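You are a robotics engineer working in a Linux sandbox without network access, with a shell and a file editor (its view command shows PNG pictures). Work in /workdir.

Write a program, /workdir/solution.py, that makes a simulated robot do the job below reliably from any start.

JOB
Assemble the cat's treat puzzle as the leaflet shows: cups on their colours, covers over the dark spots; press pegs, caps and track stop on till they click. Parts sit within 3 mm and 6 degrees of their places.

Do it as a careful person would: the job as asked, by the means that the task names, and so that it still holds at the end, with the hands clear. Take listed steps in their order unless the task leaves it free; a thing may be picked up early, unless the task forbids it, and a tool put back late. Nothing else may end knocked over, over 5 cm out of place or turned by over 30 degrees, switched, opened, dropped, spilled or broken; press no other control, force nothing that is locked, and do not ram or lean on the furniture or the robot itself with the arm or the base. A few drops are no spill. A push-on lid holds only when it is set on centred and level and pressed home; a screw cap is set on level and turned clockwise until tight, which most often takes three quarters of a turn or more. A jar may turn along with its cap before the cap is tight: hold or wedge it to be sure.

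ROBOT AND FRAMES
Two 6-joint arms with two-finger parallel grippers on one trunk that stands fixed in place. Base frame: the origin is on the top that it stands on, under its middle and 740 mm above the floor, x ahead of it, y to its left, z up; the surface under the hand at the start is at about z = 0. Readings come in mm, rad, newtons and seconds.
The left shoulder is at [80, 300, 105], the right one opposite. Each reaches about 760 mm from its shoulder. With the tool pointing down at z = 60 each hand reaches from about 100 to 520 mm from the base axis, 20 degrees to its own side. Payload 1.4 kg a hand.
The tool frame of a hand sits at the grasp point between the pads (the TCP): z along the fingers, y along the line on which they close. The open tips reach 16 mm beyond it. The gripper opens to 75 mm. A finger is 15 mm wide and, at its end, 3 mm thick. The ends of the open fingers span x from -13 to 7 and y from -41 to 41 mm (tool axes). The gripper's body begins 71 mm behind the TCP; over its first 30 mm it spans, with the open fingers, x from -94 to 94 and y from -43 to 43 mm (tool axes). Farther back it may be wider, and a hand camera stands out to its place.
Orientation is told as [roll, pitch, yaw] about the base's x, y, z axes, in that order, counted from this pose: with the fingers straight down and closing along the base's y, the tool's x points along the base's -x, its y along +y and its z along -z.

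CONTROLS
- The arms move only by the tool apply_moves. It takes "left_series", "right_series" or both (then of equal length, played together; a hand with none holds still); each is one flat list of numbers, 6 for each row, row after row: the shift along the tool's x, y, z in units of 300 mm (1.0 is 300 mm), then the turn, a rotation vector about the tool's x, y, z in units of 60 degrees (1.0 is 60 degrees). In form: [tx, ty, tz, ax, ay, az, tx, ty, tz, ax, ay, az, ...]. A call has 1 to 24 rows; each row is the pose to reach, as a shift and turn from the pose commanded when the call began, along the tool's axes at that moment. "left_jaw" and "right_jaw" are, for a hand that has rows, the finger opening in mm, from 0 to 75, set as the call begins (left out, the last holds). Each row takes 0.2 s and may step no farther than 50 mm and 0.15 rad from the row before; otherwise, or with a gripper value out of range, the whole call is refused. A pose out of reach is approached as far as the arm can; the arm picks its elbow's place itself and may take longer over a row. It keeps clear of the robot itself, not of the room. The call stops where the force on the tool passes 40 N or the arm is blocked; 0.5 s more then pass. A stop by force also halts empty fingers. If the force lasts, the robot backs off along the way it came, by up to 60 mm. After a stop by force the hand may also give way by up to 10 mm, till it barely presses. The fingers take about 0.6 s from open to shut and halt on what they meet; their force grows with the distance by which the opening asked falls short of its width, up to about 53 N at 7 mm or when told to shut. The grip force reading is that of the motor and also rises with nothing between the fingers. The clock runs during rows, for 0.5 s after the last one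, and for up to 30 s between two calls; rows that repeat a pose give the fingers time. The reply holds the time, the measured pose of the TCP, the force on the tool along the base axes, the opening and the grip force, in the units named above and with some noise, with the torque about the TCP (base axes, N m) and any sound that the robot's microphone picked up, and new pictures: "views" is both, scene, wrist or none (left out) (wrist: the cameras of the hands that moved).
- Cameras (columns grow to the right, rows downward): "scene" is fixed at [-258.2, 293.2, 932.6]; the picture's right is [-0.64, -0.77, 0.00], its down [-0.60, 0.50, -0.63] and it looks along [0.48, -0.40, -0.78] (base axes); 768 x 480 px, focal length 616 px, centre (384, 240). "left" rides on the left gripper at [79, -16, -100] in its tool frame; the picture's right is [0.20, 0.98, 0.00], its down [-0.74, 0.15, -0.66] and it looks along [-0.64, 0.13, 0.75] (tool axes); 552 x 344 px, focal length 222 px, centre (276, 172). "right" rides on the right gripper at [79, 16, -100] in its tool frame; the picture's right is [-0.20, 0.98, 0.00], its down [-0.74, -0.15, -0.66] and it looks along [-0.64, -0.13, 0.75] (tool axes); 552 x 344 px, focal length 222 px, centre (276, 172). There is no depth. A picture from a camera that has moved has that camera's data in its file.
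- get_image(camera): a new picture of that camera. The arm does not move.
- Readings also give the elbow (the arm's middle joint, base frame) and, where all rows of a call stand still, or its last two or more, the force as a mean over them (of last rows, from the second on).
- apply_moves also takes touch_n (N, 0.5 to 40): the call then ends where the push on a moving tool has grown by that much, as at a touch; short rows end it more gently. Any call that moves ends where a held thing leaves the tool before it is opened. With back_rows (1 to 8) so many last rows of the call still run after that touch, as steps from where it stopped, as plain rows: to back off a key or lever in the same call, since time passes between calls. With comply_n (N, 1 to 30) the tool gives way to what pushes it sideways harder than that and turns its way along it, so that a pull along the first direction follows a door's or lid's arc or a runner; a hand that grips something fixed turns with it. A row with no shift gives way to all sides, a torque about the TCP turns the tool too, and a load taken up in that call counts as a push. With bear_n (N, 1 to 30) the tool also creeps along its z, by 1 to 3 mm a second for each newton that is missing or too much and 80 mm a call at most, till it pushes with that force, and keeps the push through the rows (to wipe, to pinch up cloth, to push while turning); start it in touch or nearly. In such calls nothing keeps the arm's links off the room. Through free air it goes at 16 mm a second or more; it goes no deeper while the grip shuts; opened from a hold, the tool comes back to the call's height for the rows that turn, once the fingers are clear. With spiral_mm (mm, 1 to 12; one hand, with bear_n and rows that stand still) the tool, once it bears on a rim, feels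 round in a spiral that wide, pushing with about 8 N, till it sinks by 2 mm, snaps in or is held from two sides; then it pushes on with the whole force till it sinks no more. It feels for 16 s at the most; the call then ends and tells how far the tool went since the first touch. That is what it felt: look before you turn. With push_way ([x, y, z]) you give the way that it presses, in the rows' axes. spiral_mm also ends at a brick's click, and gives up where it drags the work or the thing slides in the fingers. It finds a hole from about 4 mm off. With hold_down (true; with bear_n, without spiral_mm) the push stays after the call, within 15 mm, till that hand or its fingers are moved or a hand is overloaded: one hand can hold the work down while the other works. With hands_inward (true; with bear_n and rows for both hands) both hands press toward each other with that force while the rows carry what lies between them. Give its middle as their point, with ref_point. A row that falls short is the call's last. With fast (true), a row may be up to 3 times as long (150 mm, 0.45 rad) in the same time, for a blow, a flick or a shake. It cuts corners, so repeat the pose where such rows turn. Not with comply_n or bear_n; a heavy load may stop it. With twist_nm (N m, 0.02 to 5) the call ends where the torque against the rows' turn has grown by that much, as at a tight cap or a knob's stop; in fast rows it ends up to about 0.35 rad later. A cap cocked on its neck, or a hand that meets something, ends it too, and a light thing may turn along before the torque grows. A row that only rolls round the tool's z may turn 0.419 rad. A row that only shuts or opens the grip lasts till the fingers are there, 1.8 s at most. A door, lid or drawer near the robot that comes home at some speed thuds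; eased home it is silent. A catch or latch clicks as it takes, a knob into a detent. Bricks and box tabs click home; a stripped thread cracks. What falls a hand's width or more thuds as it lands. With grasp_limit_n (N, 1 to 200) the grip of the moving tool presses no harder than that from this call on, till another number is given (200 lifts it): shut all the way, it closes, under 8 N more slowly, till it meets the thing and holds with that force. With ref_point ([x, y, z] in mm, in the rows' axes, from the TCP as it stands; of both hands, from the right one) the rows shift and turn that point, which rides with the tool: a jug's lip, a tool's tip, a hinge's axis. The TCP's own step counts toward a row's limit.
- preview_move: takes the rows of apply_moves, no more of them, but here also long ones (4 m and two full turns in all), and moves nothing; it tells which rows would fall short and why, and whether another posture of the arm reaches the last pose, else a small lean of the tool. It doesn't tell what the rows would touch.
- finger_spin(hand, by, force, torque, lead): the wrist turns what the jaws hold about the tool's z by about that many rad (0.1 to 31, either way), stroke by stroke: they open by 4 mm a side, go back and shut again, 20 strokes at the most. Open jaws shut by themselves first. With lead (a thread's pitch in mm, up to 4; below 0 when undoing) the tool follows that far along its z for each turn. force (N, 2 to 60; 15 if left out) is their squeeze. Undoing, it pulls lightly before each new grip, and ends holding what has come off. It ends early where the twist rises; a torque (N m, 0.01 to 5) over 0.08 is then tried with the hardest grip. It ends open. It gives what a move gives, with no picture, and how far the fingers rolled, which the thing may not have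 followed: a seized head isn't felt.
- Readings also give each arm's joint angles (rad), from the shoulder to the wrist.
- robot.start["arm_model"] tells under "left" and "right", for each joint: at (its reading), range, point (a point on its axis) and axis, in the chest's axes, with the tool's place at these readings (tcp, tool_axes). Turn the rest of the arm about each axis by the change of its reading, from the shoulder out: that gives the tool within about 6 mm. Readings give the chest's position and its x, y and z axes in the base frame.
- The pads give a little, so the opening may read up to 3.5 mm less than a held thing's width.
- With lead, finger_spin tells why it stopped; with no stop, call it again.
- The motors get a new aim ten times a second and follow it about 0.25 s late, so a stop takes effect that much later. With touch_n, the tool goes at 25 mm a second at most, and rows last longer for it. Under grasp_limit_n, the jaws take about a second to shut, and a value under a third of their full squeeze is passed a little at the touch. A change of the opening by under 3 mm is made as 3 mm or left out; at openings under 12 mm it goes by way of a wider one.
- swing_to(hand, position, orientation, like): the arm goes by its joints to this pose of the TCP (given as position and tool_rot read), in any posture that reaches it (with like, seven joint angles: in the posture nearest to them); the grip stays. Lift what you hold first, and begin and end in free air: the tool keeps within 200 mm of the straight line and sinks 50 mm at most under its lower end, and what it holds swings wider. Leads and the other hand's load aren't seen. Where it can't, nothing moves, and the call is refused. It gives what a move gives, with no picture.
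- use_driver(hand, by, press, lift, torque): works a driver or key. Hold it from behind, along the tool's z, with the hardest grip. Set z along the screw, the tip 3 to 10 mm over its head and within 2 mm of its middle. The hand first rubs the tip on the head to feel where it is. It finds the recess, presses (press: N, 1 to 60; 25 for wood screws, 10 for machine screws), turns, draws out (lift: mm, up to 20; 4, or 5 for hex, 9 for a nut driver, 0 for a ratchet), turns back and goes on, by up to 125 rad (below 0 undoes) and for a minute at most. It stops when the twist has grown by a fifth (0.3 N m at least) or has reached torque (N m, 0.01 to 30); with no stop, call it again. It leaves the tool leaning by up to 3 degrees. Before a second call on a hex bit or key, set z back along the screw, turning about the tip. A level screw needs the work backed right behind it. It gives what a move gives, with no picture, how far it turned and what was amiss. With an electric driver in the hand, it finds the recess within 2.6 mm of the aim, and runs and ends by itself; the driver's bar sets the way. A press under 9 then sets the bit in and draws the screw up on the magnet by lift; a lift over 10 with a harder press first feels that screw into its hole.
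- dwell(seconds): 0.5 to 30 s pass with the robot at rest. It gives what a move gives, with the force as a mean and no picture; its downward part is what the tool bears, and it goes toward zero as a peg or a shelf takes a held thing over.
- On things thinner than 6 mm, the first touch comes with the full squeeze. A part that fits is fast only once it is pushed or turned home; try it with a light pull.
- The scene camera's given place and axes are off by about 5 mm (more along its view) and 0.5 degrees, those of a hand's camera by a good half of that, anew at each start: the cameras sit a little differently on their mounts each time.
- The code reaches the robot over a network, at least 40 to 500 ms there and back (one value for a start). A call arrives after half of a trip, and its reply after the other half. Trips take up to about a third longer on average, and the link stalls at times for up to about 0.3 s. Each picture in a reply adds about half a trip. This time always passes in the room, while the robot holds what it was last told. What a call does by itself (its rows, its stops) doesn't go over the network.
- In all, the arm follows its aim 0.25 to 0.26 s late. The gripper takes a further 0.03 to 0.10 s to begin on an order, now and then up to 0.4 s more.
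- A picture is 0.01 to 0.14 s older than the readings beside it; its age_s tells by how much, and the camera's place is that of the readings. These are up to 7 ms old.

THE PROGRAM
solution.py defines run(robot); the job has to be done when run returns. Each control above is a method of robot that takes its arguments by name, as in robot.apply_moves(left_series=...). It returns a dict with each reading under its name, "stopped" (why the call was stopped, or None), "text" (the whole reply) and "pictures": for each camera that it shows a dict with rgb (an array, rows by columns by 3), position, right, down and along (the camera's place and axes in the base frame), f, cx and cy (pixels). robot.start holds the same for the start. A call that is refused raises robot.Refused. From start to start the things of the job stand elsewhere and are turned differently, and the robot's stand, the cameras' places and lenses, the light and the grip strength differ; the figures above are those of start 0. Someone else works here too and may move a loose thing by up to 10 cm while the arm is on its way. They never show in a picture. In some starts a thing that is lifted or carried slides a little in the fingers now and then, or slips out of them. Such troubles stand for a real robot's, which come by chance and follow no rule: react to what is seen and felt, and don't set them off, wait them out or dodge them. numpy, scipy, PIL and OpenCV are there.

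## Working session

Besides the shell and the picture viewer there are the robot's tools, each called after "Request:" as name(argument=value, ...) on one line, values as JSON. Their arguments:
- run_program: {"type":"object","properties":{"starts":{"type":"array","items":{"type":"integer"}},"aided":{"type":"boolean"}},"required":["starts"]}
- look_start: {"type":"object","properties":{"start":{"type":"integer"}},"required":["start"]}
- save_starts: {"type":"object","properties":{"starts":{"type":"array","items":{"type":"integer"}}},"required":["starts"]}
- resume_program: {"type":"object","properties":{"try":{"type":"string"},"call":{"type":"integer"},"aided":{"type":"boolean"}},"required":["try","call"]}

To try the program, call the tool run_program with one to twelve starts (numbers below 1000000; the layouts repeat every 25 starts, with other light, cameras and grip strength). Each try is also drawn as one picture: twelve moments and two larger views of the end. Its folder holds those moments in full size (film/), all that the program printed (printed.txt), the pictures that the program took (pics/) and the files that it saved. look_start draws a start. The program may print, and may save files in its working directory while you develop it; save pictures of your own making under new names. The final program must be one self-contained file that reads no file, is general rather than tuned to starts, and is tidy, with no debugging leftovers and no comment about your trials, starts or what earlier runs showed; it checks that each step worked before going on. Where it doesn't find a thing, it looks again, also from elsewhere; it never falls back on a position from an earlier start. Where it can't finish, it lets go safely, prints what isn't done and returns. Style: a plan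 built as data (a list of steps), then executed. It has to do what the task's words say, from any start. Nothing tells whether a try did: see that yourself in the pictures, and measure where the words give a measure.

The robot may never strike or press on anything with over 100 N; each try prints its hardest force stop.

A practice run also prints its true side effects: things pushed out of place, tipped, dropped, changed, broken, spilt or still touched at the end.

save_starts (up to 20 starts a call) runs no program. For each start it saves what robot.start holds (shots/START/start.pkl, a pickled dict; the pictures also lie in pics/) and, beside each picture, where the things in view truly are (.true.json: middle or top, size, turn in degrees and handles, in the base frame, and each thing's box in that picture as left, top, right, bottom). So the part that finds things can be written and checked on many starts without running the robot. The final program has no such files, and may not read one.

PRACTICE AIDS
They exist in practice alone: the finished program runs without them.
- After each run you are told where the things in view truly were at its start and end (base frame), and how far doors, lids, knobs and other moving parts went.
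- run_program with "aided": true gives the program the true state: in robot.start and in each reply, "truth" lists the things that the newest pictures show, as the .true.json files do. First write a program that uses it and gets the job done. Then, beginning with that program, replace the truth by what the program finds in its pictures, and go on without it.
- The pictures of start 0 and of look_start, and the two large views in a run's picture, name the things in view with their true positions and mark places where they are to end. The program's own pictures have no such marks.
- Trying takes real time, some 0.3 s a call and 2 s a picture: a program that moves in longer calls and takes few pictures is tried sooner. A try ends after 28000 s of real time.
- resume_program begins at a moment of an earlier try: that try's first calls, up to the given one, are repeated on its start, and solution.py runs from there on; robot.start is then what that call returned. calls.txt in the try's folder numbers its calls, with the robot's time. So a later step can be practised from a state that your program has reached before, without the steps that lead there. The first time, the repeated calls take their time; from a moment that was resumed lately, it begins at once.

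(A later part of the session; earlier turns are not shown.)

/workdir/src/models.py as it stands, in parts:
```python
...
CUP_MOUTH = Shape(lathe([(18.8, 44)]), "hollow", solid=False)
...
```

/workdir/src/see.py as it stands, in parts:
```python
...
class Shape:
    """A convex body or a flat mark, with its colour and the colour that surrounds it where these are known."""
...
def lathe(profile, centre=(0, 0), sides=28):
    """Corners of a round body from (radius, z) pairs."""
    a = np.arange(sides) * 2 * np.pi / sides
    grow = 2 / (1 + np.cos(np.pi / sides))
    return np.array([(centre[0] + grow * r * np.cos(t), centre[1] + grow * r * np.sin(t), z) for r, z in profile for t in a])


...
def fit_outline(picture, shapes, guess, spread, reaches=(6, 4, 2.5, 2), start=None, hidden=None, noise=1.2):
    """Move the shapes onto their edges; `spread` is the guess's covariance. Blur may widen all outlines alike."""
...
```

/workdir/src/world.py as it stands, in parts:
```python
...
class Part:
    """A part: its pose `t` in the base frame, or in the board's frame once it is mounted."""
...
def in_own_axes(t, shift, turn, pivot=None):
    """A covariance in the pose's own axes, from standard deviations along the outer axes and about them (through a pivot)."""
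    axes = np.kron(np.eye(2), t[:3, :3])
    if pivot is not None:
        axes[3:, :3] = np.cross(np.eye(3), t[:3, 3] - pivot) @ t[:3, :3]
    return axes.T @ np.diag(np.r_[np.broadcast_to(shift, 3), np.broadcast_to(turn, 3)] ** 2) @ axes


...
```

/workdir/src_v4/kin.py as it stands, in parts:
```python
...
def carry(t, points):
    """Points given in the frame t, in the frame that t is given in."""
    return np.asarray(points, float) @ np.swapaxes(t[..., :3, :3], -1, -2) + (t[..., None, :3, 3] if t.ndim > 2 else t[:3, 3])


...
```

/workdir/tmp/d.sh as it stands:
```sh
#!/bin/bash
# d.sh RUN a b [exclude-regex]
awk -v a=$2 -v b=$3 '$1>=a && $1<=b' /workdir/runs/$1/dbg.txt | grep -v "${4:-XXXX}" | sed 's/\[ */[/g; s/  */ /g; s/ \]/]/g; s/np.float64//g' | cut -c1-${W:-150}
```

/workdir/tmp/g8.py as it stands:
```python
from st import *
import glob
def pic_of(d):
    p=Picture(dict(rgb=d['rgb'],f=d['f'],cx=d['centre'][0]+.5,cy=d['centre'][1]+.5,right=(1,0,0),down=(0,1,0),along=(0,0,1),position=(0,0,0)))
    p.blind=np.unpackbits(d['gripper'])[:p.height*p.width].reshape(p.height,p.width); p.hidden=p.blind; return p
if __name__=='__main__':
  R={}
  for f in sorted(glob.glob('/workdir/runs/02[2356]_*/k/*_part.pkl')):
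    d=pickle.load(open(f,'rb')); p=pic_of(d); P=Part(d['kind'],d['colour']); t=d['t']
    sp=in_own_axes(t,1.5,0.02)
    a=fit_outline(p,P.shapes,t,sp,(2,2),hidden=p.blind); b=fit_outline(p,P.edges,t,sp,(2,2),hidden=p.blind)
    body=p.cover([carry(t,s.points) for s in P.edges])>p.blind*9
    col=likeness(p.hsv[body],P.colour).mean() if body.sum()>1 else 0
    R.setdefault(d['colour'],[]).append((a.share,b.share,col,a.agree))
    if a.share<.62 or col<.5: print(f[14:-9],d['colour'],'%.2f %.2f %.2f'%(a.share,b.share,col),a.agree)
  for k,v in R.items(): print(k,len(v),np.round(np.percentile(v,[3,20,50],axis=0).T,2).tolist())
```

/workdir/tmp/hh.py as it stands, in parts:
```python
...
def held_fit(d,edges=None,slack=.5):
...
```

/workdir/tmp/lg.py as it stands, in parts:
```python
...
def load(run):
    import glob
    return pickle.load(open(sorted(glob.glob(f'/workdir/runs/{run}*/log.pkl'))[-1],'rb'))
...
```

```bash
cd /workdir/tmp; cat > c6.py <<'EOF'
from hh import *
import see,handle
for R in [(3,2,2),(5,3,2,2),(6,4,3,2,2)]:
  for n in (637,640,641,647,653,672):
    f=f'/workdir/runs/027_start29/k/{n:04d}_held.pkl'
    d=pickle.load(open(f,'rb'))
    log=[]
    def fo(p,e,g,s,r,start,b):
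        r=see.fit_outline(p,e,g,s,R if start is not None else r,start,b); log.append(r); return r
    handle.fit_outline=fo
    r=held_fit(d)
    print(R,n,'%.0f'%r['tilt'],' '.join('%.2f'%x.share for x in log))
EOF
python c6.py; W=170 ./d.sh 027_start29 90 200 "^[0-9]* board" | grep -v sink | head -60
```

```text
(3, 2, 2) 637 0 0.36 0.49 0.23 0.54 0.10 0.72 0.15 0.53 0.14 0.34 0.21 0.31
(3, 2, 2) 640 0 0.51 0.57 0.37 0.61 0.39 0.58 0.33 0.51 0.32 0.38 0.23 0.38
(3, 2, 2) 641 0 0.50 0.64 0.38 0.71 0.34 0.69 0.27 0.60 0.27 0.49 0.20 0.39
(3, 2, 2) 647 0 0.46 0.58 0.34 0.65 0.33 0.61 0.28 0.52 0.26 0.44 0.25 0.37
(3, 2, 2) 653 0 0.47 0.61 0.32 0.67 0.34 0.66 0.29 0.57 0.28 0.44 0.25 0.38
(3, 2, 2) 672 0 0.48 0.60 0.35 0.70 0.33 0.66 0.29 0.54 0.31 0.44 0.25 0.40
(5, 3, 2, 2) 637 16 0.36 0.48 0.27 0.74 0.26 0.71 0.19 0.54 0.15 0.35 0.22 0.28
(5, 3, 2, 2) 640 0 0.51 0.55 0.49 0.62 0.38 0.62 0.34 0.58 0.37 0.38 0.21 0.39
(5, 3, 2, 2) 641 0 0.50 0.62 0.60 0.65 0.33 0.71 0.28 0.53 0.27 0.54 0.21 0.47
(5, 3, 2, 2) 647 0 0.46 0.58 0.58 0.58 0.34 0.60 0.25 0.68 0.30 0.48 0.26 0.38
(5, 3, 2, 2) 653 0 0.47 0.58 0.37 0.67 0.34 0.67 0.29 0.64 0.31 0.51 0.25 0.42
(5, 3, 2, 2) 672 0 0.48 0.61 0.40 0.68 0.33 0.66 0.29 0.66 0.30 0.47 0.26 0.34
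(6, 4, 3, 2, 2) 637 16 0.36 0.52 0.50 0.74 0.23 0.72 0.19 0.56 0.18 0.36 0.24 0.30
(6, 4, 3, 2, 2) 640 0 0.51 0.55 0.57 0.63 0.38 0.60 0.34 0.58 0.36 0.40 0.20 0.37
(6, 4, 3, 2, 2) 641 0 0.50 0.64 0.61 0.62 0.34 0.70 0.30 0.70 0.30 0.52 0.23 0.45
(6, 4, 3, 2, 2) 647 0 0.46 0.59 0.59 0.58 0.36 0.69 0.30 0.67 0.28 0.48 0.26 0.37
(6, 4, 3, 2, 2) 653 0 0.47 0.60 0.57 0.53 0.35 0.63 0.30 0.64 0.30 0.51 0.26 0.46
(6, 4, 3, 2, 2) 672 18 0.48 0.60 0.56 0.80 0.34 0.68 0.30 0.67 0.28 0.46 0.24 0.35
90 held 63/94 [0.2 -0. 0.1] [0. -0. -0.1] 
90 shoved 60.5 0.0 [65.4 0.6 -0.4] true [65.4 1. 0.] t1 y0
91 held 69/94 [0.2 -0. 0.1] [0. -0. -0.2] 
91 shoved 47.5 0.0 [56.3 1.7 -0.2] true [55.4 2. 1.] t2 y-1
92 held 64/94 [0.2 -0. 0.1] [0. -0. -0.] 
92 shoved 60.5 -1.0 [60.3 -0.4 -0.] true [60.4 0. 1.] t0 y0
93 held 73/94 [0.2 -0. 0.1] [0. -0. -0.] 
93 shoved 47.5 -1.0 [49.2 -0. -0.6] true [49.4 0. 0.] t0 y0
94 held 68/94 [0.3 0. 0.2] [-0. -0. -0.] 
94 shoved 37.2 0.0 [40.2 -0.1 -0.4] true [40.4 0. 0.] t1 y0
95 held 77/94 [0.2 -0. 0.1] [0. 0. -0.2] 
95 shoved 28.2 0.0 [30.9 0. -0.6] true [30.4 0. 0.] t1 y0
96 held 62/92 [0.2 0. 0.1] [-0. -0. 0.] 
96 shoved 5.9 0.0 [9.6 -0.3 -0.5] true [9.4 0. 0.] t1 y-1
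97 held 60/91 [0.4 -0. 0.2] [0. -0. -0.2] 
97 shoved -2.2 0.0 [0.1 0.1 -0.8] true [0.4 0. 0.] t0 y0
99 DONE 103/139 c0.89 [-0.2 -0.5 0.] true [-0.6 0. 0.] t0 y0
99 ===== track stop clock 335 cpu 56
99 take right cost 24.5 lean 37 roll 0 open 34 [182.1 -299. 9.8] 1
100 part ['53/62'] [1. -3.7 -0.1] axis 100 ('true', array([1.4, -0.7, -0.3]), 100.0, 90)
102 table at 0.9
105 grasp [-0.4 -0.6 -0.3] opening 19.2 20.7
106 held 47/47 [-1.4 0. -0.6] [-0. 0. 0.] 
107 held 43/47 [-0.1 0.1 -0.] [-0. -0. 0.4] 
109 down at -0.5
111 take right cost 0.8 lean 0 roll 0 open 34 [157.6 -147.5 21.] 0
112 part ['47/49'] [1.6 -1.7 -0.] axis 95 ('true', array([0.2, -0.2, -0.]), -76.0, 0)
112 end 42 ratio 0.97
114 grasp [0.7 1.2 0.2] opening 19.2 53.9
115 held 23/31 [-1.9 -0.1 2.9] [0.1 -0.1 0.] SLID 31/31
116 held 26/31 [0. -0. 0.1] [0. -0.1 0.] 
117 held 19/31 [3.5 -0. -2.6] [0. 0.1 0.] SLID 32/35
117 TROUBLE the part has shifted in the fingers
119 held 15/33 [-2.4 0. 1.9] [-0. -0.1 -0.] SLID 28/32
119 TROUBLE the part has shifted in the fingers
121 held 28/31 [-0.1 0. -0.] [-0. -0.1 -0.] 
122 held 26/32 [-0. -0. 0.] [0. -0. 0.] 
126 aimed [-0.2 -0.2] [-0.5 0.1 18.7] tilt 0.1 bias [0. 0. 0.]
129 held 9/26 [-0. -0. -0.] [-0. -0. 0.] 
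129 in [-0.2 0.6 0.7] true [-0.5 0. 3.] t0
130 press 12 [0.6 -0. -1.9] [1.3, 2.5, 9.5] 0 true [0.5 0. 1.] t1
131 press 19 [0.8 -0.2 -2.7] [0.8, 2.3, 16.0] 0 true [0.5 0. 1.] t1
132 !! right joints allow a turn about the tool's z of: [2.094, -2.269] / heard: snap
132 press 25 [0.5 -0.6 -4.1] [-0.6, 0.6, 19.6] 1 true [-0.5 0. 0.] t0
135 DONE 33/44 c0.51 [0. -1.4 -0.] true [-0.5 0. 0.] t0
135 ===== cover 1 clock 419 cpu 67
135 take left cost 4.8 lean 0 roll 0 open 28 [391.9 217.9 10.1] 0
138 part ['110/115'] [0.8 -0.7 0.1] axis -179 ('true', array([-0.3, 1.4, 0.]), -179.0, 0)
142 grasp [0.7 -0.8 1.1] opening 12.9 54.0
143 held 108/109 [-0.8 0.1 -0.5] [0. -0.1 -0.5] 
145 held 105/107 [0.1 0. 0.1] [0. -0. -0.1] 
147 held 108/110 [0.1 0. -0.] [0. 0. -0.1] 
148 held 108/109 [0.1 0. 0.] [0. -0. -0.1] 
153 aimed [-0.2 -0.2] [-0.6 -1. 10.2] tilt 0.2 bias [0. 0. 0.]
156 held 101/110 [0.1 0.1 -0.] [-0. -0. -0.1] 
156 in [-0.6 -0.3 0.1] true [0. 0. 0.] t1 y0
159 DONE 105/112 c0.86 [-0.7 0.1 -0.] true [-1. 0. 0.] t0 y0
159 ===== cover 2 clock 474 cpu 70
159 take left cost 18.6 lean -30 roll 0 open 28 [452.4 324.4 10.5] 0
161 part ['2/126'] [-4.1 1.8 0.] axis 81 ('true', array([42.9, -23.8, 0.3]), 104.0, 0)
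```

```bash
cd /workdir/tmp; grep -n "track stop" -A75 ../runs/027_start32/dbg.txt | grep -v "board [0-9]" | sed 's/\[ */[/g; s/  */ /g; s/ \]/]/g' | cut -d- -f2- | cut -c1-140 | head -70; G=0.5 python v.py 027_start29 6 40 3 o115 o116 o117 o119 o121 o122 115 116 117 119 121 122
```

```text
117:96 ===== track stop clock 330 cpu 57
96 take right cost 33.3 lean 0 roll 0 open 34 [184.3 -294.6 10.2] 1
97 part ['56/62'] [0.4 -0.9 -0.1] axis 141 ('true', array([-1.7, 1. , 0.]), -39.0, 90)
99 table at -0.4
103 grasp [0.9 0.2 0.5] opening 19.7 23.3
104 held 31/32 [-0.1 0. 0.4] [0. 0.1 -0.2] 
105 held 27/31 [-0.3 -0. -0.2] [-0. -0.1 0.] 
107 down at -0.8
109 take right cost 19.3 lean -45 roll 0 open 34 [283.5 -284.3 10.] 1
110 part ['32/60', '48/60'] [3. 0. 0.] axis -106 ('true', array([0.1, 0.9, 0.1]), -14.0, 90)
110 end 42 ratio 0.11
110 take right cost 33.3 lean 0 roll 0 open 34 [286.1 -284.1 10.1] 1
112 part ['57/62'] [-0.6 -2. -0.1] axis 75 ('true', array([-0.9, -1. , -0.1]), -14.0, 90)
114 table at -0.5
116 grasp [0.2 0.3 0.9] opening 19.2 22.7
117 held 29/30 [-0.5 0. 0.2] [0. 0.1 0.] 
119 held 29/30 [-0.2 -0. -0.1] [-0. -0. 0.1] 
121 down at -0.6
123 take right cost 19.3 lean -45 roll 0 open 34 [284.7 -285.2 10.] 1
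124 part ['33/59', '49/59'] [-1.5 1.8 -0.] axis -104 ('true', array([-0.3, 3.5, -0.]), 166.0, 90)
124 end 42 ratio 1.14
126 table at 0.3
130 grasp [0. -0.2 0.1] opening 19.4 22.6
131 held 23/23 [-0.7 -0. -0.5] [0. -0. 0.] 
133 held 23/23 [0. -0. 0.] [-0. 0. -0.1] 
135 down at -1.8
137 take right cost 0.8 lean 0 roll 0 open 34 [280.8 -294. 21.] 0
138 part ['43/50'] [0.5 1. -0.1] axis -116 ('true', array([-0.7, -0.1, -0.1]), -102.0, 0)
138 end 42 ratio 1.10
140 grasp [-0.5 0.2 0.1] opening 19.2 51.8
141 held 31/34 [-0.2 0. 0.1] [-0. -0.1 -0.] 
143 held 22/34 [-0.4 -0. 2.2] [0. -0.1 -0.] SLID 32/35
144 held 25/35 [-0.1 -0.1 0.5] [0. 5.8 -0.] SLID 34/37
144 TROUBLE the part has shifted in the fingers
146 held 21/37 [-0. -0. 0.] [0. -7.1 -0.] SLID 32/34
146 TROUBLE the part has shifted in the fingers
148 held 30/34 [-0. -0.1 -0.] [0.1 -0. 0.] 
149 held 28/34 [0. 0. 0.] [-0. -0. -0.] 
153 aimed [-0.2 -0.2] [0.2 -1. 18.3] tilt 0.2 bias [0. 0. 0.]
154 sink [-1.9 0.1 9.9] true [-1.9 -0.5 14.] t2
155 sink [-1.8 0.1 10.] true [-1.9 -0.5 14.] t2
156 sink [-2.2 -0.5 9.9] stirred true [-1.9 -0.5 14.] t2
158 held 29/34 [0. 0. 0.] [-0. 0. -0.] 
163 aimed [0.2 0.2] [0.8 -0.6 21.5] tilt 0.2 bias [0. 0. 0.]
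164 sink [-1.4 1. 9.9] true [-1.9 -0.5 14.] t3
165 sink [-1. 0.5 9.8] true [-1.9 -0.5 14.] t3
166 sink [-2.2 -0.3 9.7] stirred true [-1.9 -0.5 14.] t3
168 held 22/34 [-0. 0. 0.] [-0. -0. -0.] 
171 aimed [-0.2 0.2] [0.7 -0.6 18.] tilt 0.2 bias [0. 0. 0.]
172 sink [-1.1 0.6 9.9] true [-0.9 -0.6 14.] t2
173 sink [-0.6 0.2 9.6] true [-0.9 -0.6 14.] t2
174 sink [-1.6 -0.7 9.5] stirred true [-0.9 -0.6 14.] t2
176 held 18/34 [0.1 -0. -0.6] [0. -8.2 0.] SLID 25/30
176 TROUBLE the part has shifted in the fingers
178 held 21/28 [-0. -0. -0.] [0. 0. 0.] 
179 held 21/28 [-0. -0. -0.] [0. -0. -0.] 
184 aimed [-0.2 -0.2] [2.2 -2.2 20.1] tilt 0.2 bias [0. 0. 0.]
185 sink [1. -1.5 11.5] true [-0. -3.6 15.] t10
186 sink [0.8 -1.8 10.7] true [-0. -3.6 14.] t10
187 sink [0.2 -2.5 10.7] stirred true [-0. -3.6 14.] t10
189 held 24/28 [-0. -0. -0.] [0. 0. 0.] 
194 aimed [0.2 0.2] [1.4 -0.8 20.2] tilt 0.3 bias [0. 0. 0.]
195 sink [-0.4 0.2 10.6] true [-2. -2.5 14.] t10
196 sink [-0.3 0.2 10.6] true [-2. -2.5 14.] t10
197 sink [-1.4 -0.7 10.5] stirred true [-0.9 -1.6 14.] t11
-
696:787 ===== track stop clock 1982 cpu 175
787 ===== cover 1 clock 1982 cpu 175
788 DONE 88/106 c0.62 [-0.3 0.1 -0.1] true [-0.1 0.7 0.] t0 y-1
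788 ===== cover 2 clock 1987 cpu 175
```

View /workdir/tmp/a.png

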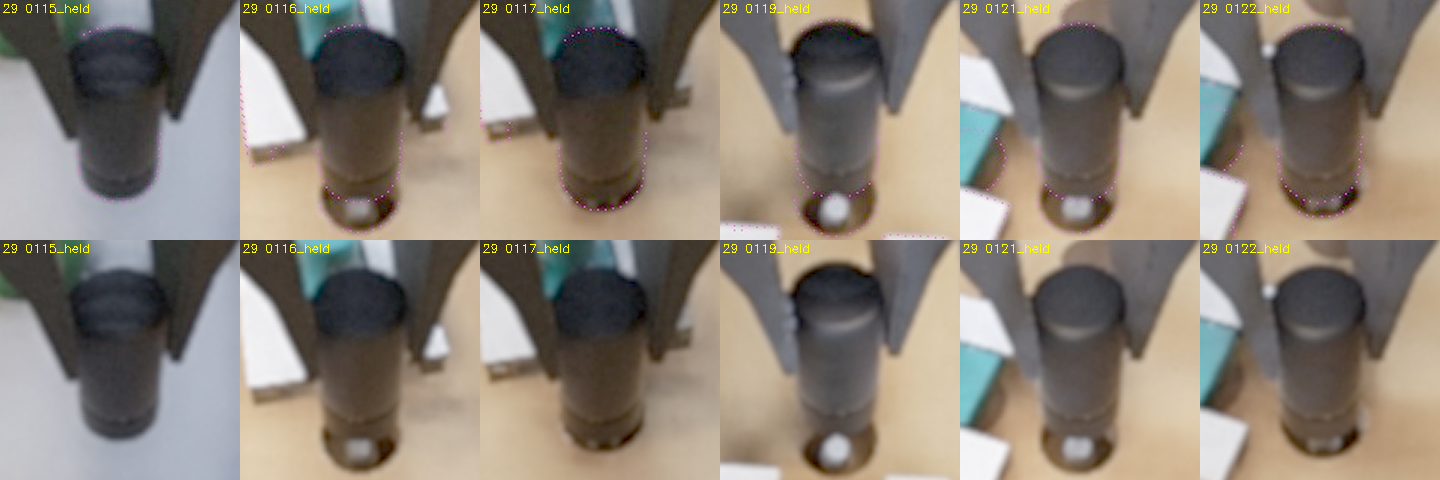

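```bash
cd /workdir/tmp; cat > c7.py <<'EOF'
from hh import *
for run,a,b in (('027_start32',140,200),('027_start29',114,130)):
  for f in sorted(glob.glob(f'/workdir/runs/{run}/k/*_held.pkl')):
    if not a<=int(f[-13:-9])<=b: continue
    d=pickle.load(open(f,'rb')); t=d['camera']@d['guess']; c=carry(t,(0,0,21)); T=[x for x in d['truth'] if 'stop' in x['name']]
    tool=d['camera']@inv(d['mount'])
    print(f[14:-9],'guess-true (tool axes)',tool[:3,:3].T@(c-T[0]['centre']),'tilt %.0f'%np.degrees(np.arccos(t[2,2])),T[0]['tilt'],'z',T[0]['centre'][2])
EOF
python c7.py; G=0.5 python v.py 027_start32 6 40 3 o141 o143 o144 o146 o148 o176 141 143 144 146 148 176; grep -c SLID ../runs/02[67]*/dbg.txt
```

```text
027_start32/k/0141 guess-true (tool axes) [ 0.4 -1.3 -0.7] tilt 0 0 z 60.0
027_start32/k/0143 guess-true (tool axes) [-1.1  0.4  0.4] tilt 0 0 z 70.0
027_start32/k/0144 guess-true (tool axes) [-1.   1.   3.2] tilt 0 0 z 57.0
027_start32/k/0146 guess-true (tool axes) [0.2 0.2 2.4] tilt 0 6 z 70.0
027_start32/k/0148 guess-true (tool axes) [-3.2  0.6  4. ] tilt 0 1 z 72.0
027_start32/k/0149 guess-true (tool axes) [-1.7  0.5  4.1] tilt 0 1 z 59.0
027_start32/k/0158 guess-true (tool axes) [-0.7  0.4  4.1] tilt 0 1 z 60.0
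027_start32/k/0168 guess-true (tool axes) [-2.   0.7  2.8] tilt 0 2 z 57.0
027_start32/k/0176 guess-true (tool axes) [-1.5  0.6  3.1] tilt 1 2 z 55.0
027_start32/k/0178 guess-true (tool axes) [-3.1 -0.6  2.2] tilt 0 10 z 71.0
027_start32/k/0179 guess-true (tool axes) [-3.7 -0.9  2.6] tilt 0 10 z 59.0
027_start32/k/0189 guess-true (tool axes) [-2.2 -0.2  2.5] tilt 0 10 z 59.0
027_start32/k/0199 guess-true (tool axes) [-3.3 -0.9  2.1] tilt 0 10 z 58.0
027_start29/k/0115 guess-true (tool axes) [ 0.3  0.9 -0.2] tilt 0 0 z 61.0
027_start29/k/0116 guess-true (tool axes) [-2.4  0.6  3.2] tilt 0 0 z 71.0
027_start29/k/0117 guess-true (tool axes) [-3.4  0.3  3.8] tilt 0 0 z 58.0
027_start29/k/0119 guess-true (tool axes) [ 2.  -0.6  1.4] tilt 0 0 z 70.0
027_start29/k/0121 guess-true (tool axes) [-0.4  1.1  3.1] tilt 0 0 z 74.0
027_start29/k/0122 guess-true (tool axes) [-1.1  1.2  2.5] tilt 0 0 z 58.0
027_start29/k/0129 guess-true (tool axes) [-0.8  0.6  2.3] tilt 0 0 z 40.0
../runs/026_start14/dbg.txt:0
../runs/026_start20/dbg.txt:2
../runs/026_start23/dbg.txt:1
../runs/026_start24/dbg.txt:1
../runs/026_start26/dbg.txt:2
../runs/026_start27/dbg.txt:2
../runs/027_start28/dbg.txt:2
../runs/027_start29/dbg.txt:9
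../runs/027_start30/dbg.txt:1
../runs/027_start31/dbg.txt:2
../runs/027_start32/dbg.txt:12
../runs/027_start33/dbg.txt:0
```

View /workdir/tmp/a.png

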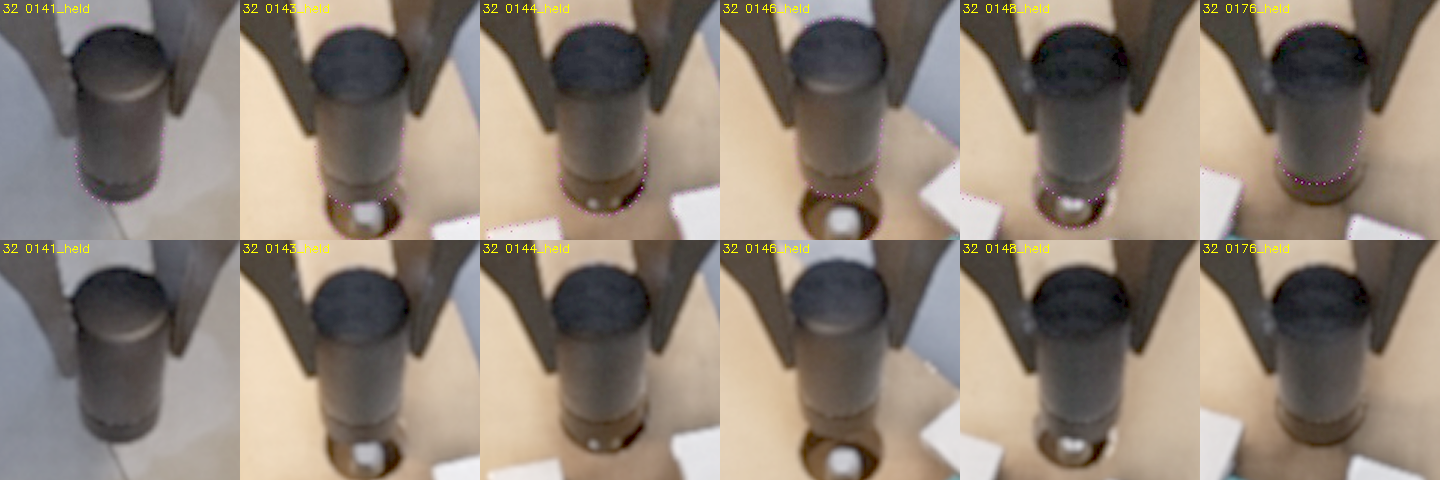

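```bash
cd /workdir/tmp; cat > c8.py <<'EOF'
from hh import *
import re
for dd in sorted(glob.glob('/workdir/runs/02[2-7]_*')):
  for l in open(dd+'/dbg.txt'):
    if 'SLID' not in l: continue
    n=int(l.split()[0]); fs=glob.glob(f'{dd}/k/{n:04d}_held.pkl')
    if not fs: continue
    d=pickle.load(open(fs[0],'rb')); P=Part(d['kind'],d['colour']); C=(23*(P.kind=='cover'),0,P.length/2)
    t=d['camera']@d['guess']; c=carry(t,C); T=[x for x in d['truth'] or [] if P.kind in x['name'] and np.linalg.norm(np.array(x['centre'])-c)<40]
    if not T: continue
    T=min(T,key=lambda x:np.linalg.norm(np.array(x['centre'])-c)); tool=d['camera']@inv(d['mount'])
    print(dd[14:17]+dd[-3:].strip('t'),d['kind'],re.sub(r'\s+',' ',l.replace('held','').strip()).replace('[ ','[').replace(' ]',']'),'| true',np.round(tool[:3,:3].T@(T['centre']-c)).astype(int),'t%.0f/%d'%(np.degrees(np.arccos(np.clip(t[2,2],-1,1))),T['tilt']))
EOF
python c8.py
```

```text
02215 slider 107 51/86 [-2.5 -0. 0.7] [0. -0. 0.1] SLID 79/85 | true [-2 -1 -1] t1/1
02215 cup 592 72/82 [-1.3 0.1 2.1] [-0. 0.1 0.1] SLID 81/82 | true [ 0  0 -2] t0/1
02216 stop 103 31/48 [-1.6 -0.1 -0.9] [0.1 -0. -0.4] SLID 45/45 | true [-1  2 -2] t90/90
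02216 cup 500 37/79 [-3.3 0.2 0.8] [-0.1 -0. 0.3] SLID 63/76 | true [-3  0  1] t0/0
022rt8 peg 344 14/19 [1.5 -0. -1.9] [0. -0.1 0.] SLID 18/20 | true [ 2  0 -1] t94/95
02314 cap 209 19/24 [1. 0. -1.8] [-0. 0. 0.] SLID 22/24 | true [ 0 -2  0] t0/1
02317 slider 44 66/85 [-1.6 -0. 2.3] [0. -0. -0.1] SLID 72/80 | true [ 0 -1 -1] t0/1
02318 slider 43 36/71 [-2.4 -0.1 0.2] [0.1 -0. 0.] SLID 64/69 | true [-7  1  0] t1/1
02318 slider 93 57/88 [-2.1 -0. 2.4] [-0. -7.6 -0.1] SLID 73/86 | true [-2 -1 -1] t0/1
02319 peg 309 28/34 [-0.4 -0.1 0.9] [-0. 0.1 -0.4] SLID 33/34 | true [ 1  1 -1] t90/91
02319 peg 423 21/24 [-0.4 -0. 0.5] [-0. -0. 0.] SLID 24/24 | true [ 1 -1  0] t0/0
02320 slider 67 55/91 [-1.6 0.1 2.2] [-0. -0. -0.1] SLID 64/85 | true [ 4 -3 -3] t1/1Traceback (most recent call last):
  File "/workdir/tmp/c8.py", line 4, in <module>
    for l in open(dd+'/dbg.txt'):
             ~~~~^^^^^^^^^^^^^^^
FileNotFoundError: [Errno 2] No such file or directory: '/workdir/runs/024_start14/dbg.txt'
```

```bash
cd /workdir/tmp; sed -i "s/02\[2-7\]_/02[5-7]_/" c8.py; python c8.py
```

```text
02518 cap 243 3/24 [-1.8 0. -0.9] [-0. -0. -0.] SLID 22/22 | true [-1  2  0] t1/1
02520 slider 68 52/87 [-1.7 0.1 2.5] [-0.1 0. 0.] SLID 72/86 | true [ 3 -2 -3] t1/2
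02521 stop 136 27/34 [1.5 -0.1 -1.3] [0.1 0.1 0.] SLID 31/34 | true [-3 -2 -1] t0/0
02522 stop 153 15/32 [-3.9 -0. 1.6] [0. -0.1 0.] SLID 30/30 | true [-5  1  0] t1/0
02620 slider 69 43/91 [-1.6 0.2 2.6] [-0.2 -0. 0.3] SLID 65/88 | true [ 2 -2 -3] t1/1
02620 cap 211 18/25 [0.8 0. -1.2] [-0. 0. 0.] SLID 22/25 | true [-1 -1  0] t0/1
02626 peg 240 10/16 [-1.1 -0. -0.5] [-0. 0. -0.1] SLID 13/15 | true [-1  3  2] t94/94
02626 cup 548 41/75 [-0.2 -0.1 2.7] [0.1 -0. 0.] SLID 72/75 | true [-2  1  1] t0/0
02627 cover 170 92/112 [1.4 -0. 0.1] [-0. -0.1 1.5] SLID 111/112 | true [2 3 0] t1/0
02728 cap 224 21/25 [1. 0. -1.4] [-0. 0. 0.] SLID 24/24 | true [ 1  1 -1] t0/1
02729 slider 62 32/69 [-2.5 -0.2 0.1] [0.1 -0. 0.1] SLID 64/67 | true [0 0 0] t1/1
02729 stop 115 23/31 [-1.9 -0.1 2.9] [0.1 -0.1 0.] SLID 31/31 | true [ 0 -1  0] t0/0
02729 stop 117 19/31 [3.5 -0. -2.6] [0. 0.1 0.] SLID 32/35 | true [ 3  0 -4] t0/0
02729 stop 119 15/33 [-2.4 0. 1.9] [-0. -0.1 -0.] SLID 28/32 | true [-2  1 -1] t0/0
02729 cap 212 19/24 [0.9 0. -1.6] [-0. -8. 0.] SLID 23/23 | true [-1  0  1] t0/0
02729 peg 254 23/31 [-1.2 0.1 2.] [0. 0. 0.3] SLID 27/30 | true [0 0 2] t90/91
02729 cup 636 31/78 [-0.2 -0. 2.1] [0. -17.2 0.] SLID 62/73 | true [-5 -2 -1] t0/0
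02729 cup 637 43/73 [1.7 0.1 -3.9] [-0.1 0.1 -0.] SLID 62/73 | true [-2  0 -3] t0/17
02729 cup 640 43/73 [0. 0. 2.3] [-0. -0. 0.] SLID 54/73 | true [-2  0  1] t0/17
02730 stop 143 44/49 [-0.6 -0. 1.7] [0. 0.1 -0.2] SLID 50/50 | true [ 0 -5  1] t90/91
02731 stop 143 21/32 [2.2 -0.1 -1.5] [0.1 0. 0.] SLID 29/33 | true [ 0  0 -2] t1/1
02732 slider 60 42/73 [-3.2 -0.1 2.1] [0.1 -0. -0.] SLID 68/69 | true [-2 -2  0] t0/1
02732 stop 143 22/34 [-0.4 -0. 2.2] [0. -0.1 -0.] SLID 32/35 | true [1 0 0] t0/0
02732 stop 144 25/35 [-0.1 -0.1 0.5] [0. 5.8 -0.] SLID 34/37 | true [ 1 -1 -3] t0/0
02732 stop 146 21/37 [-0. -0. 0.] [0. -7.1 -0.] SLID 32/34 | true [ 0  0 -2] t0/6
02732 stop 176 18/34 [0.1 -0. -0.6] [0. -8.2 0.] SLID 25/30 | true [ 1 -1 -3] t1/2
02732 stop 199 22/28 [-0.3 -0. 0.2] [0. -0. 0.] SLID 26/28 | true [ 3  1 -2] t0/10
02732 stop 246 18/28 [0.3 -0. 0.1] [0. 7.9 0.] SLID 33/33 | true [ 3  0 -3] t0/9
02732 stop 272 16/33 [1. -0.1 0.7] [0.1 7. -0.1] SLID 32/37 | true [-2  0  0] t0/0
02732 stop 274 21/37 [-0.9 0. 0.7] [0. -8.9 -0.] SLID 32/33 | true [ 0 -1 -2] t0/7
02732 peg 643 19/23 [-0.6 -0. 0.8] [-0. -0. -0.] SLID 22/23 | true [-2  0  0] t0/0
```

```bash
cd /workdir/tmp; cat > c9.py <<'EOF'
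from hh import *
import re
n_all=0
for dd in sorted(glob.glob('/workdir/runs/02[2-7]_*')):
  prev=None
  for f in sorted(glob.glob(dd+'/k/*_held.pkl')):
    d=pickle.load(open(f,'rb')); P=Part(d['kind'],d['colour']); C=(23*(P.kind=='cover'),0,P.length/2); n=int(f[-13:-9])
    t=d['camera']@d['guess']; c=carry(t,C); T=[x for x in d['truth'] or [] if P.kind in x['name'] and np.linalg.norm(np.array(x['centre'])-c)<40]
    if not T: prev=None; continue
    T=min(T,key=lambda x:np.linalg.norm(np.array(x['centre'])-c)); tool=d['camera']@inv(d['mount'])
    e=carry(inv(tool),T['centre']); dt=T['tilt']-np.degrees(np.arccos(np.clip(t[2,2],-1,1))); n_all+=1
    if prev and prev[0]==T['name'] and n-prev[3]<6 and np.allclose(prev[4],d['guess'],atol=.5) and (np.linalg.norm(e-prev[1])>4.2 or abs(dt-prev[2])>4):
        print(dd[14:17]+dd[-3:].strip('t'),prev[3],n,d['kind'],e-prev[1],'dt %.0f'%(dt-prev[2]),'err',e-carry(inv(tool),c))
    prev=(T['name'],e,dt,n,d['guess'])
print(n_all)
EOF
python c9.py; grep -h "slipped" ../runs/02[2-7]*/printed.txt | head -20
```

```text
02214 72 73 slider [ 4.1 -1.8 -0.6] dt 0 err [ 2.4 -2.3 -1. ]
02214 110 111 stop [-1.9 -2.6  2.9] dt -0 err [ 1.  -2.1  0.1]
02216 65 66 slider [ 3.7  2.6 -2.5] dt 0 err [ 2.2  0.6 -2. ]
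02216 83 84 slider [ 4.4  2.1 -1.7] dt 1 err [ 3.   0.5 -3.4]
02314 104 105 stop [-2.8 -2.3  2.7] dt 0 err [-0.2 -1.5 -0.2]
02314 134 135 cover [-3.6 -4.1 -2.5] dt 0 err [-0.9 -3.4  0. ]
02314 164 166 cover [-1.3 -5.3 -2.2] dt -0 err [-1.6 -1.2 -1.3]
02314 184 186 cap [-1.1 -4.9 -1.1] dt -0 err [-1.1 -2.  -0.9]
02314 240 242 peg [ 2.3  3.2 -1.5] dt 1 err [ 2.1  1.  -1.6]
02318 64 66 slider [-8.4  5.9 -3.9] dt 0 err [-0.4  2.5 -2.6]
02318 91 93 slider [-7.6  0.  -1.5] dt 1 err [-2.3 -0.8 -1.4]
02320 45 46 slider [-3.7 -3.4 -1.8] dt 1 err [-1.3 -1.5 -2.1]
02320 65 67 slider [ 0.1 -5.  -2.9] dt -0 err [ 3.6 -2.6 -2.8]
02321 125 127 stop [-6.4  5.1 -0.5] dt 1 err [-2.1  2.7 -4. ]
02321 153 154 cover [ 3.4  4.7 -1.3] dt -0 err [ 4.4  0.2 -1. ]
02321 178 180 cover [ 4.3 -5.6 -0.7] dt -0 err [ 3.1 -1.2 -0.4]
02321 195 196 cap [-3.5  1.9 -1.6] dt 0 err [-1.7  3.5 -0.9]
02514 103 104 stop [-2.1 -2.3  2.9] dt 0 err [ 0.3 -1.4  1.1]
02514 114 115 stop [-3.1 -2.4 -2.1] dt -1 err [-1.1 -2.2 -1.7]
02514 175 177 cap [-0.7 -5.1 -1. ] dt -0 err [-1.  -2.  -0.6]
02517 223 224 peg [ 4.  -1.5 -2.5] dt -0 err [ 3.   0.  -1.2]
02517 245 246 peg [ 3.8  1.9 -1.1] dt 0 err [ 1.3  1.2 -0.9]
02517 470 472 peg [5.6 1.1 1.4] dt 1 err [ 3.1 -0.6  1. ]
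02518 66 67 slider [-3.7  4.6 -1.7] dt 1 err [ 2.1  2.8 -2. ]
02518 274 276 peg [-4.6  1.1  0.7] dt -0 err [-1.9  1.8  2.9]
02518 284 285 peg [ 6.1  1.4 -0.6] dt 2 err [ 1.9  2.4 -0.5]
02518 352 353 peg [ 1.2 -4.8 -1.3] dt 0 err [ 4.2 -0.3 -1. ]
02518 513 514 cup [ 3.7  1.6 -1.7] dt 0 err [ 3.8  1.5 -0.8]
02518 544 546 cup [1.9 5.1 0.8] dt 0 err [ 1.8  1.9 -0.4]
02521 123 125 stop [-6.3  4.3  0.5] dt 1 err [-1.5  2.7 -4.4]
02521 203 204 cap [-2.  -5.1 -0. ] dt 0 err [ 0.3 -3.7 -0.3]
02521 302 304 peg [ 2.3 -4.1 -0.7] dt 1 err [ 1.1 -1.1 -0.9]
02521 531 532 cup [-6.2 -0.5 -1.7] dt 0 err [ 1.1 -3.6 -1.6]
02521 589 591 cup [ 4.9 -6.1 -0.2] dt 0 err [ 2.3 -2.1 -0.4]
02614 102 103 stop [-1.6 -2.2  3.4] dt -1 err [ 0.9 -1.8  0.5]
02614 175 177 cap [-1.6 -4.9 -1.2] dt -0 err [-1.  -1.7 -0.9]
02614 230 232 peg [ 2.8  3.3 -0.9] dt 0 err [ 1.7  1.7 -0.9]
02614 403 405 peg [-0.4  4.3 -0.9] dt -0 err [-1.5  2.  -1. ]
02620 136 137 stop [ 0.6 -6.7  0.3] dt 1 err [ 0.7 -3.8 -0.5]
02620 235 236 cap [ 3.7 -2.6 -0.6] dt -0 err [ 0.7 -0.5  0.5]
02620 454 455 peg [ 1.8  3.7 -3.2] dt 0 err [ 0.4  3.5 -0.5]
02620 466 467 peg [ 1.1 -7.   1. ] dt 1 err [ 0.4 -3.3  0.3]
02623 237 238 peg [ 4.  -2.3 -0.5] dt 1 err [ 2.8 -1.1 -0.8]
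02623 526 528 cup [ 3.6 -2.6 -1.5] dt 0 err [ 4.4 -2.4 -3.6]
02626 83 84 slider [ 5.3  0.2 -2.2] dt 0 err [ 3.9  2.3 -3. ]
02626 107 109 stop [ 5.5 -0.9  1.2] dt 1 err [ 4.1 -2.4  1.3]
02626 131 132 stop [ 4.6 -1.1 -0.4] dt -0 err [ 2.6  1.2 -0.9]
02626 160 161 cover [-5.   3.3 -0.2] dt -1 err [-0.9  2.6 -0.7]
02626 218 219 cap [ 5.7 -0.7 -2.4] dt -1 err [ 4.3  0.9 -1.4]
02626 377 379 peg [-3.4  6.4 -1.2] dt 0 err [-0.1  3.6  1.8]
02626 387 388 peg [ 0.8 -5.7 -0.5] dt 1 err [-1.1 -2.9 -0.3]
02626 419 421 peg [-4.9 -5.3  0. ] dt 1 err [-1.9 -2.4 -0.8]
02626 569 570 cup [-4.  -3.  -1.2] dt 1 err [-2.4  2.  -1.2]
02729 168 170 cover [ 3.  -3.1 -0.2] dt -0 err [ 0.9 -0.5 -0.5]
02729 488 489 peg [ 4.2  1.3 -1.1] dt 1 err [ 1.7  0.3 -1.6]
02730 49 50 slider [ 2.5 -4.1  0.2] dt -0 err [ 0.6 -2.6 -1.2]
02730 90 91 slider [-2.5 -6.7 -1. ] dt 1 err [-0.5 -2.5 -1.7]
02730 106 110 slider [3.5 3.7 0.4] dt 1 err [ 2.9  1.9 -1.3]
02730 142 143 stop [-3.5 -7.4 -0.4] dt 1 err [-0.3 -4.7  0.5]
02730 156 158 stop [-1.2 -9.7 -0.7] dt 0 err [ 0.7 -4.7 -1.2]
02730 167 168 stop [ 3.7  5.6 -0. ] dt 1 err [ 3.2  0.6 -0.5]
02730 224 225 cap [ 4.6 -3.1 -1. ] dt 1 err [ 4.4  1.  -0.8]
02730 355 357 peg [ 3.5 -6.2  3.6] dt 0 err [ 2.2 -3.5  5.3]
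02730 365 367 peg [-7.1  1.7 -1.2] dt -1 err [-2.4  0.5 -1.2]
02730 385 386 peg [ 2.5 -6.3 -0.1] dt -0 err [ 2.6 -3.5  0.6]
02730 397 399 peg [-2.3  8.  -1.8] dt 0 err [-0.3  4.   0.7]
02730 407 408 peg [-1.  -4.8 -0.2] dt 1 err [-1.7 -1.2 -0.5]
02730 558 559 cup [ 3.9 -1.6 -1.6] dt -0 err [ 4.1  1.  -1.8]
02731 347 350 peg [ 0.2 -0.   0.6] dt 4 err [ 1.3  0.8 -2.7]
02731 459 461 peg [-3.2 -4.2  1.2] dt 1 err [-2.2 -2.2  1.7]
02731 519 520 peg [ 4.1  0.9 -1.6] dt 0 err [ 2.5  1.  -1. ]
2501
peg 2: the part slipped out
track stop: the part slipped out
peg 5: the part slipped out
peg 7: the part slipped out
cover 2: the part slipped out
peg 6: the part slipped out
```

```bash
cd /workdir/tmp; cat > c10.py <<'EOF'
from hh import *
import models
D=[]
for f in sorted(glob.glob('/workdir/runs/02[2-7]_*/k/*_held.pkl')):
    d=pickle.load(open(f,'rb'))
    if d['kind']!='stop': continue
    t=d['camera']@d['guess']
    if t[2,2]<.95 or t[2,3]<30: continue
    b=carry(inv(d['board']),t[:3,3])
    if abs(b[0])<200 and abs(b[1])<120: continue
    D.append((f,d,pic_of(d)))
print(len(D))
for r,cb,ct in [(10,0,0),(10,.5,.5),(10,1,1),(10,1,0),(10,0,1),(10,0,2),(10,2,0),(9.8,0,0),(9.8,.5,.5)]:
    S=[Shape(lathe([(r-cb,0),(r,cb+.01),(r,42-ct-.01),(r-ct,42)]),None)]; R=[]
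    for f,d,p in D:
        h=d['mount']@d['guess']; sp=in_own_axes(h,(3,.3,3),(.008,.01,.02),PAD)
        a=fit_outline(p,S,d['guess'],sp,(3,2,2,2),None,p.blind); m=d['mount']@a.t
        R.append([a.share,*(m-h)[:3,3]])
    R=np.array(R); print(r,cb,ct,R.mean(0).round(2).tolist(),R.std(0).round(2).tolist())
EOF
python c10.py
```

```text
27
10 0 0 [1.0, -0.89, -0.02, 0.9] [0.01, 0.81, 0.11, 0.66]
10 0.5 0.5 [1.0, -0.55, -0.02, 0.27] [0.0, 0.81, 0.09, 0.68]
10 1 1 [1.0, -0.16, -0.02, -0.38] [0.01, 0.79, 0.07, 0.69]
10 1 0 [1.0, -0.48, -0.02, 0.64] [0.0, 0.8, 0.08, 0.69]
10 0 1 [1.0, -0.63, -0.02, -0.08] [0.0, 0.83, 0.09, 0.69]
10 0 2 [1.0, -0.33, -0.02, -1.06] [0.01, 0.82, 0.07, 0.7]
10 2 0 [1.0, 0.0, -0.02, 0.31] [0.01, 0.79, 0.07, 0.69]
9.8 0 0 [1.0, -0.57, -0.01, 0.48] [0.0, 0.8, 0.09, 0.68]
9.8 0.5 0.5 [1.0, -0.2, -0.02, -0.19] [0.0, 0.81, 0.08, 0.7]
```

```bash
cd /workdir/tmp; cat > c11.py <<'EOF'
from hh import *
import models,collections
D=collections.defaultdict(list)
for f in sorted(glob.glob('/workdir/runs/02[3-7]_*/k/*_held.pkl')):
    d=pickle.load(open(f,'rb'))
    t=d['camera']@d['guess']
    if t[2,2]<.95: continue
    b=carry(inv(d['board']),t[:3,3])
    if abs(b[0])<190 and abs(b[1])<110: continue
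    if len(D[d['kind']])<50: D[d['kind']].append(d)
def test(kind,S,tag):
    R=[]
    for d in D[kind]:
        p=pic_of(d); h=d['mount']@d['guess']; sp=in_own_axes(h,(3,.3,3),(.008,.01,.02),PAD)
        a=fit_outline(p,S,d['guess'],sp,(3,2,2,2),None,p.blind); m=d['mount']@a.t
        R.append([a.share,*(m-h)[:3,3]@np.array([[-.65,0,.76],[.76,0,.65]]).T])
    R=np.array(R); print(kind,tag,len(R),np.median(R,0).round(2).tolist(),R.std(0).round(2).tolist())
for k in D: test(k,Part(k,'red').edges,'now')
for prof in ([(11,0),(11,14),(6,17.9)],[(11,0),(11,15),(8,18)],[(11,0),(11,14),(9.5,16.5),(6,18)],[(11,0),(11,13.5),(8.4,18)]): test('cap',[Shape(lathe(prof),None)],prof)
for c in (.5,1): test('cup',[Shape(lathe([(22-c,0),(22,c),(22,44-c),(22-c,44)]),None),CUP_MOUTH],c)
EOF
python c11.py
```

```text
slider now 50 [0.93, 1.1, -0.11] [0.08, 0.69, 0.69]
stop now 43 [1.0, 0.56, -0.01] [0.06, 0.9, 0.48]
cover now 50 [0.98, -0.37, -0.18] [0.04, 0.75, 0.66]
cap now 48 [1.0, -0.2, -0.02] [0.13, 0.46, 0.47]
peg now 50 [1.0, 0.81, 0.16] [0.02, 0.61, 0.39]
cup now 50 [0.91, 0.52, -0.37] [0.06, 0.69, 0.55]
cap [(11, 0), (11, 14), (6, 17.9)] 48 [1.0, -0.2, -0.02] [0.13, 0.46, 0.47]
cap [(11, 0), (11, 15), (8, 18)] 48 [0.96, 0.64, 0.31] [0.09, 0.44, 0.55]
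cap [(11, 0), (11, 14), (9.5, 16.5), (6, 18)] 48 [0.98, 0.27, 0.16] [0.08, 0.45, 0.56]
cap [(11, 0), (11, 13.5), (8.4, 18)] 48 [0.96, 0.22, 0.14] [0.08, 0.44, 0.57]
cup 0.5 50 [0.91, -0.02, -0.42] [0.06, 0.71, 0.56]
cup 1 50 [0.92, -0.58, -0.43] [0.06, 0.75, 0.57]
```

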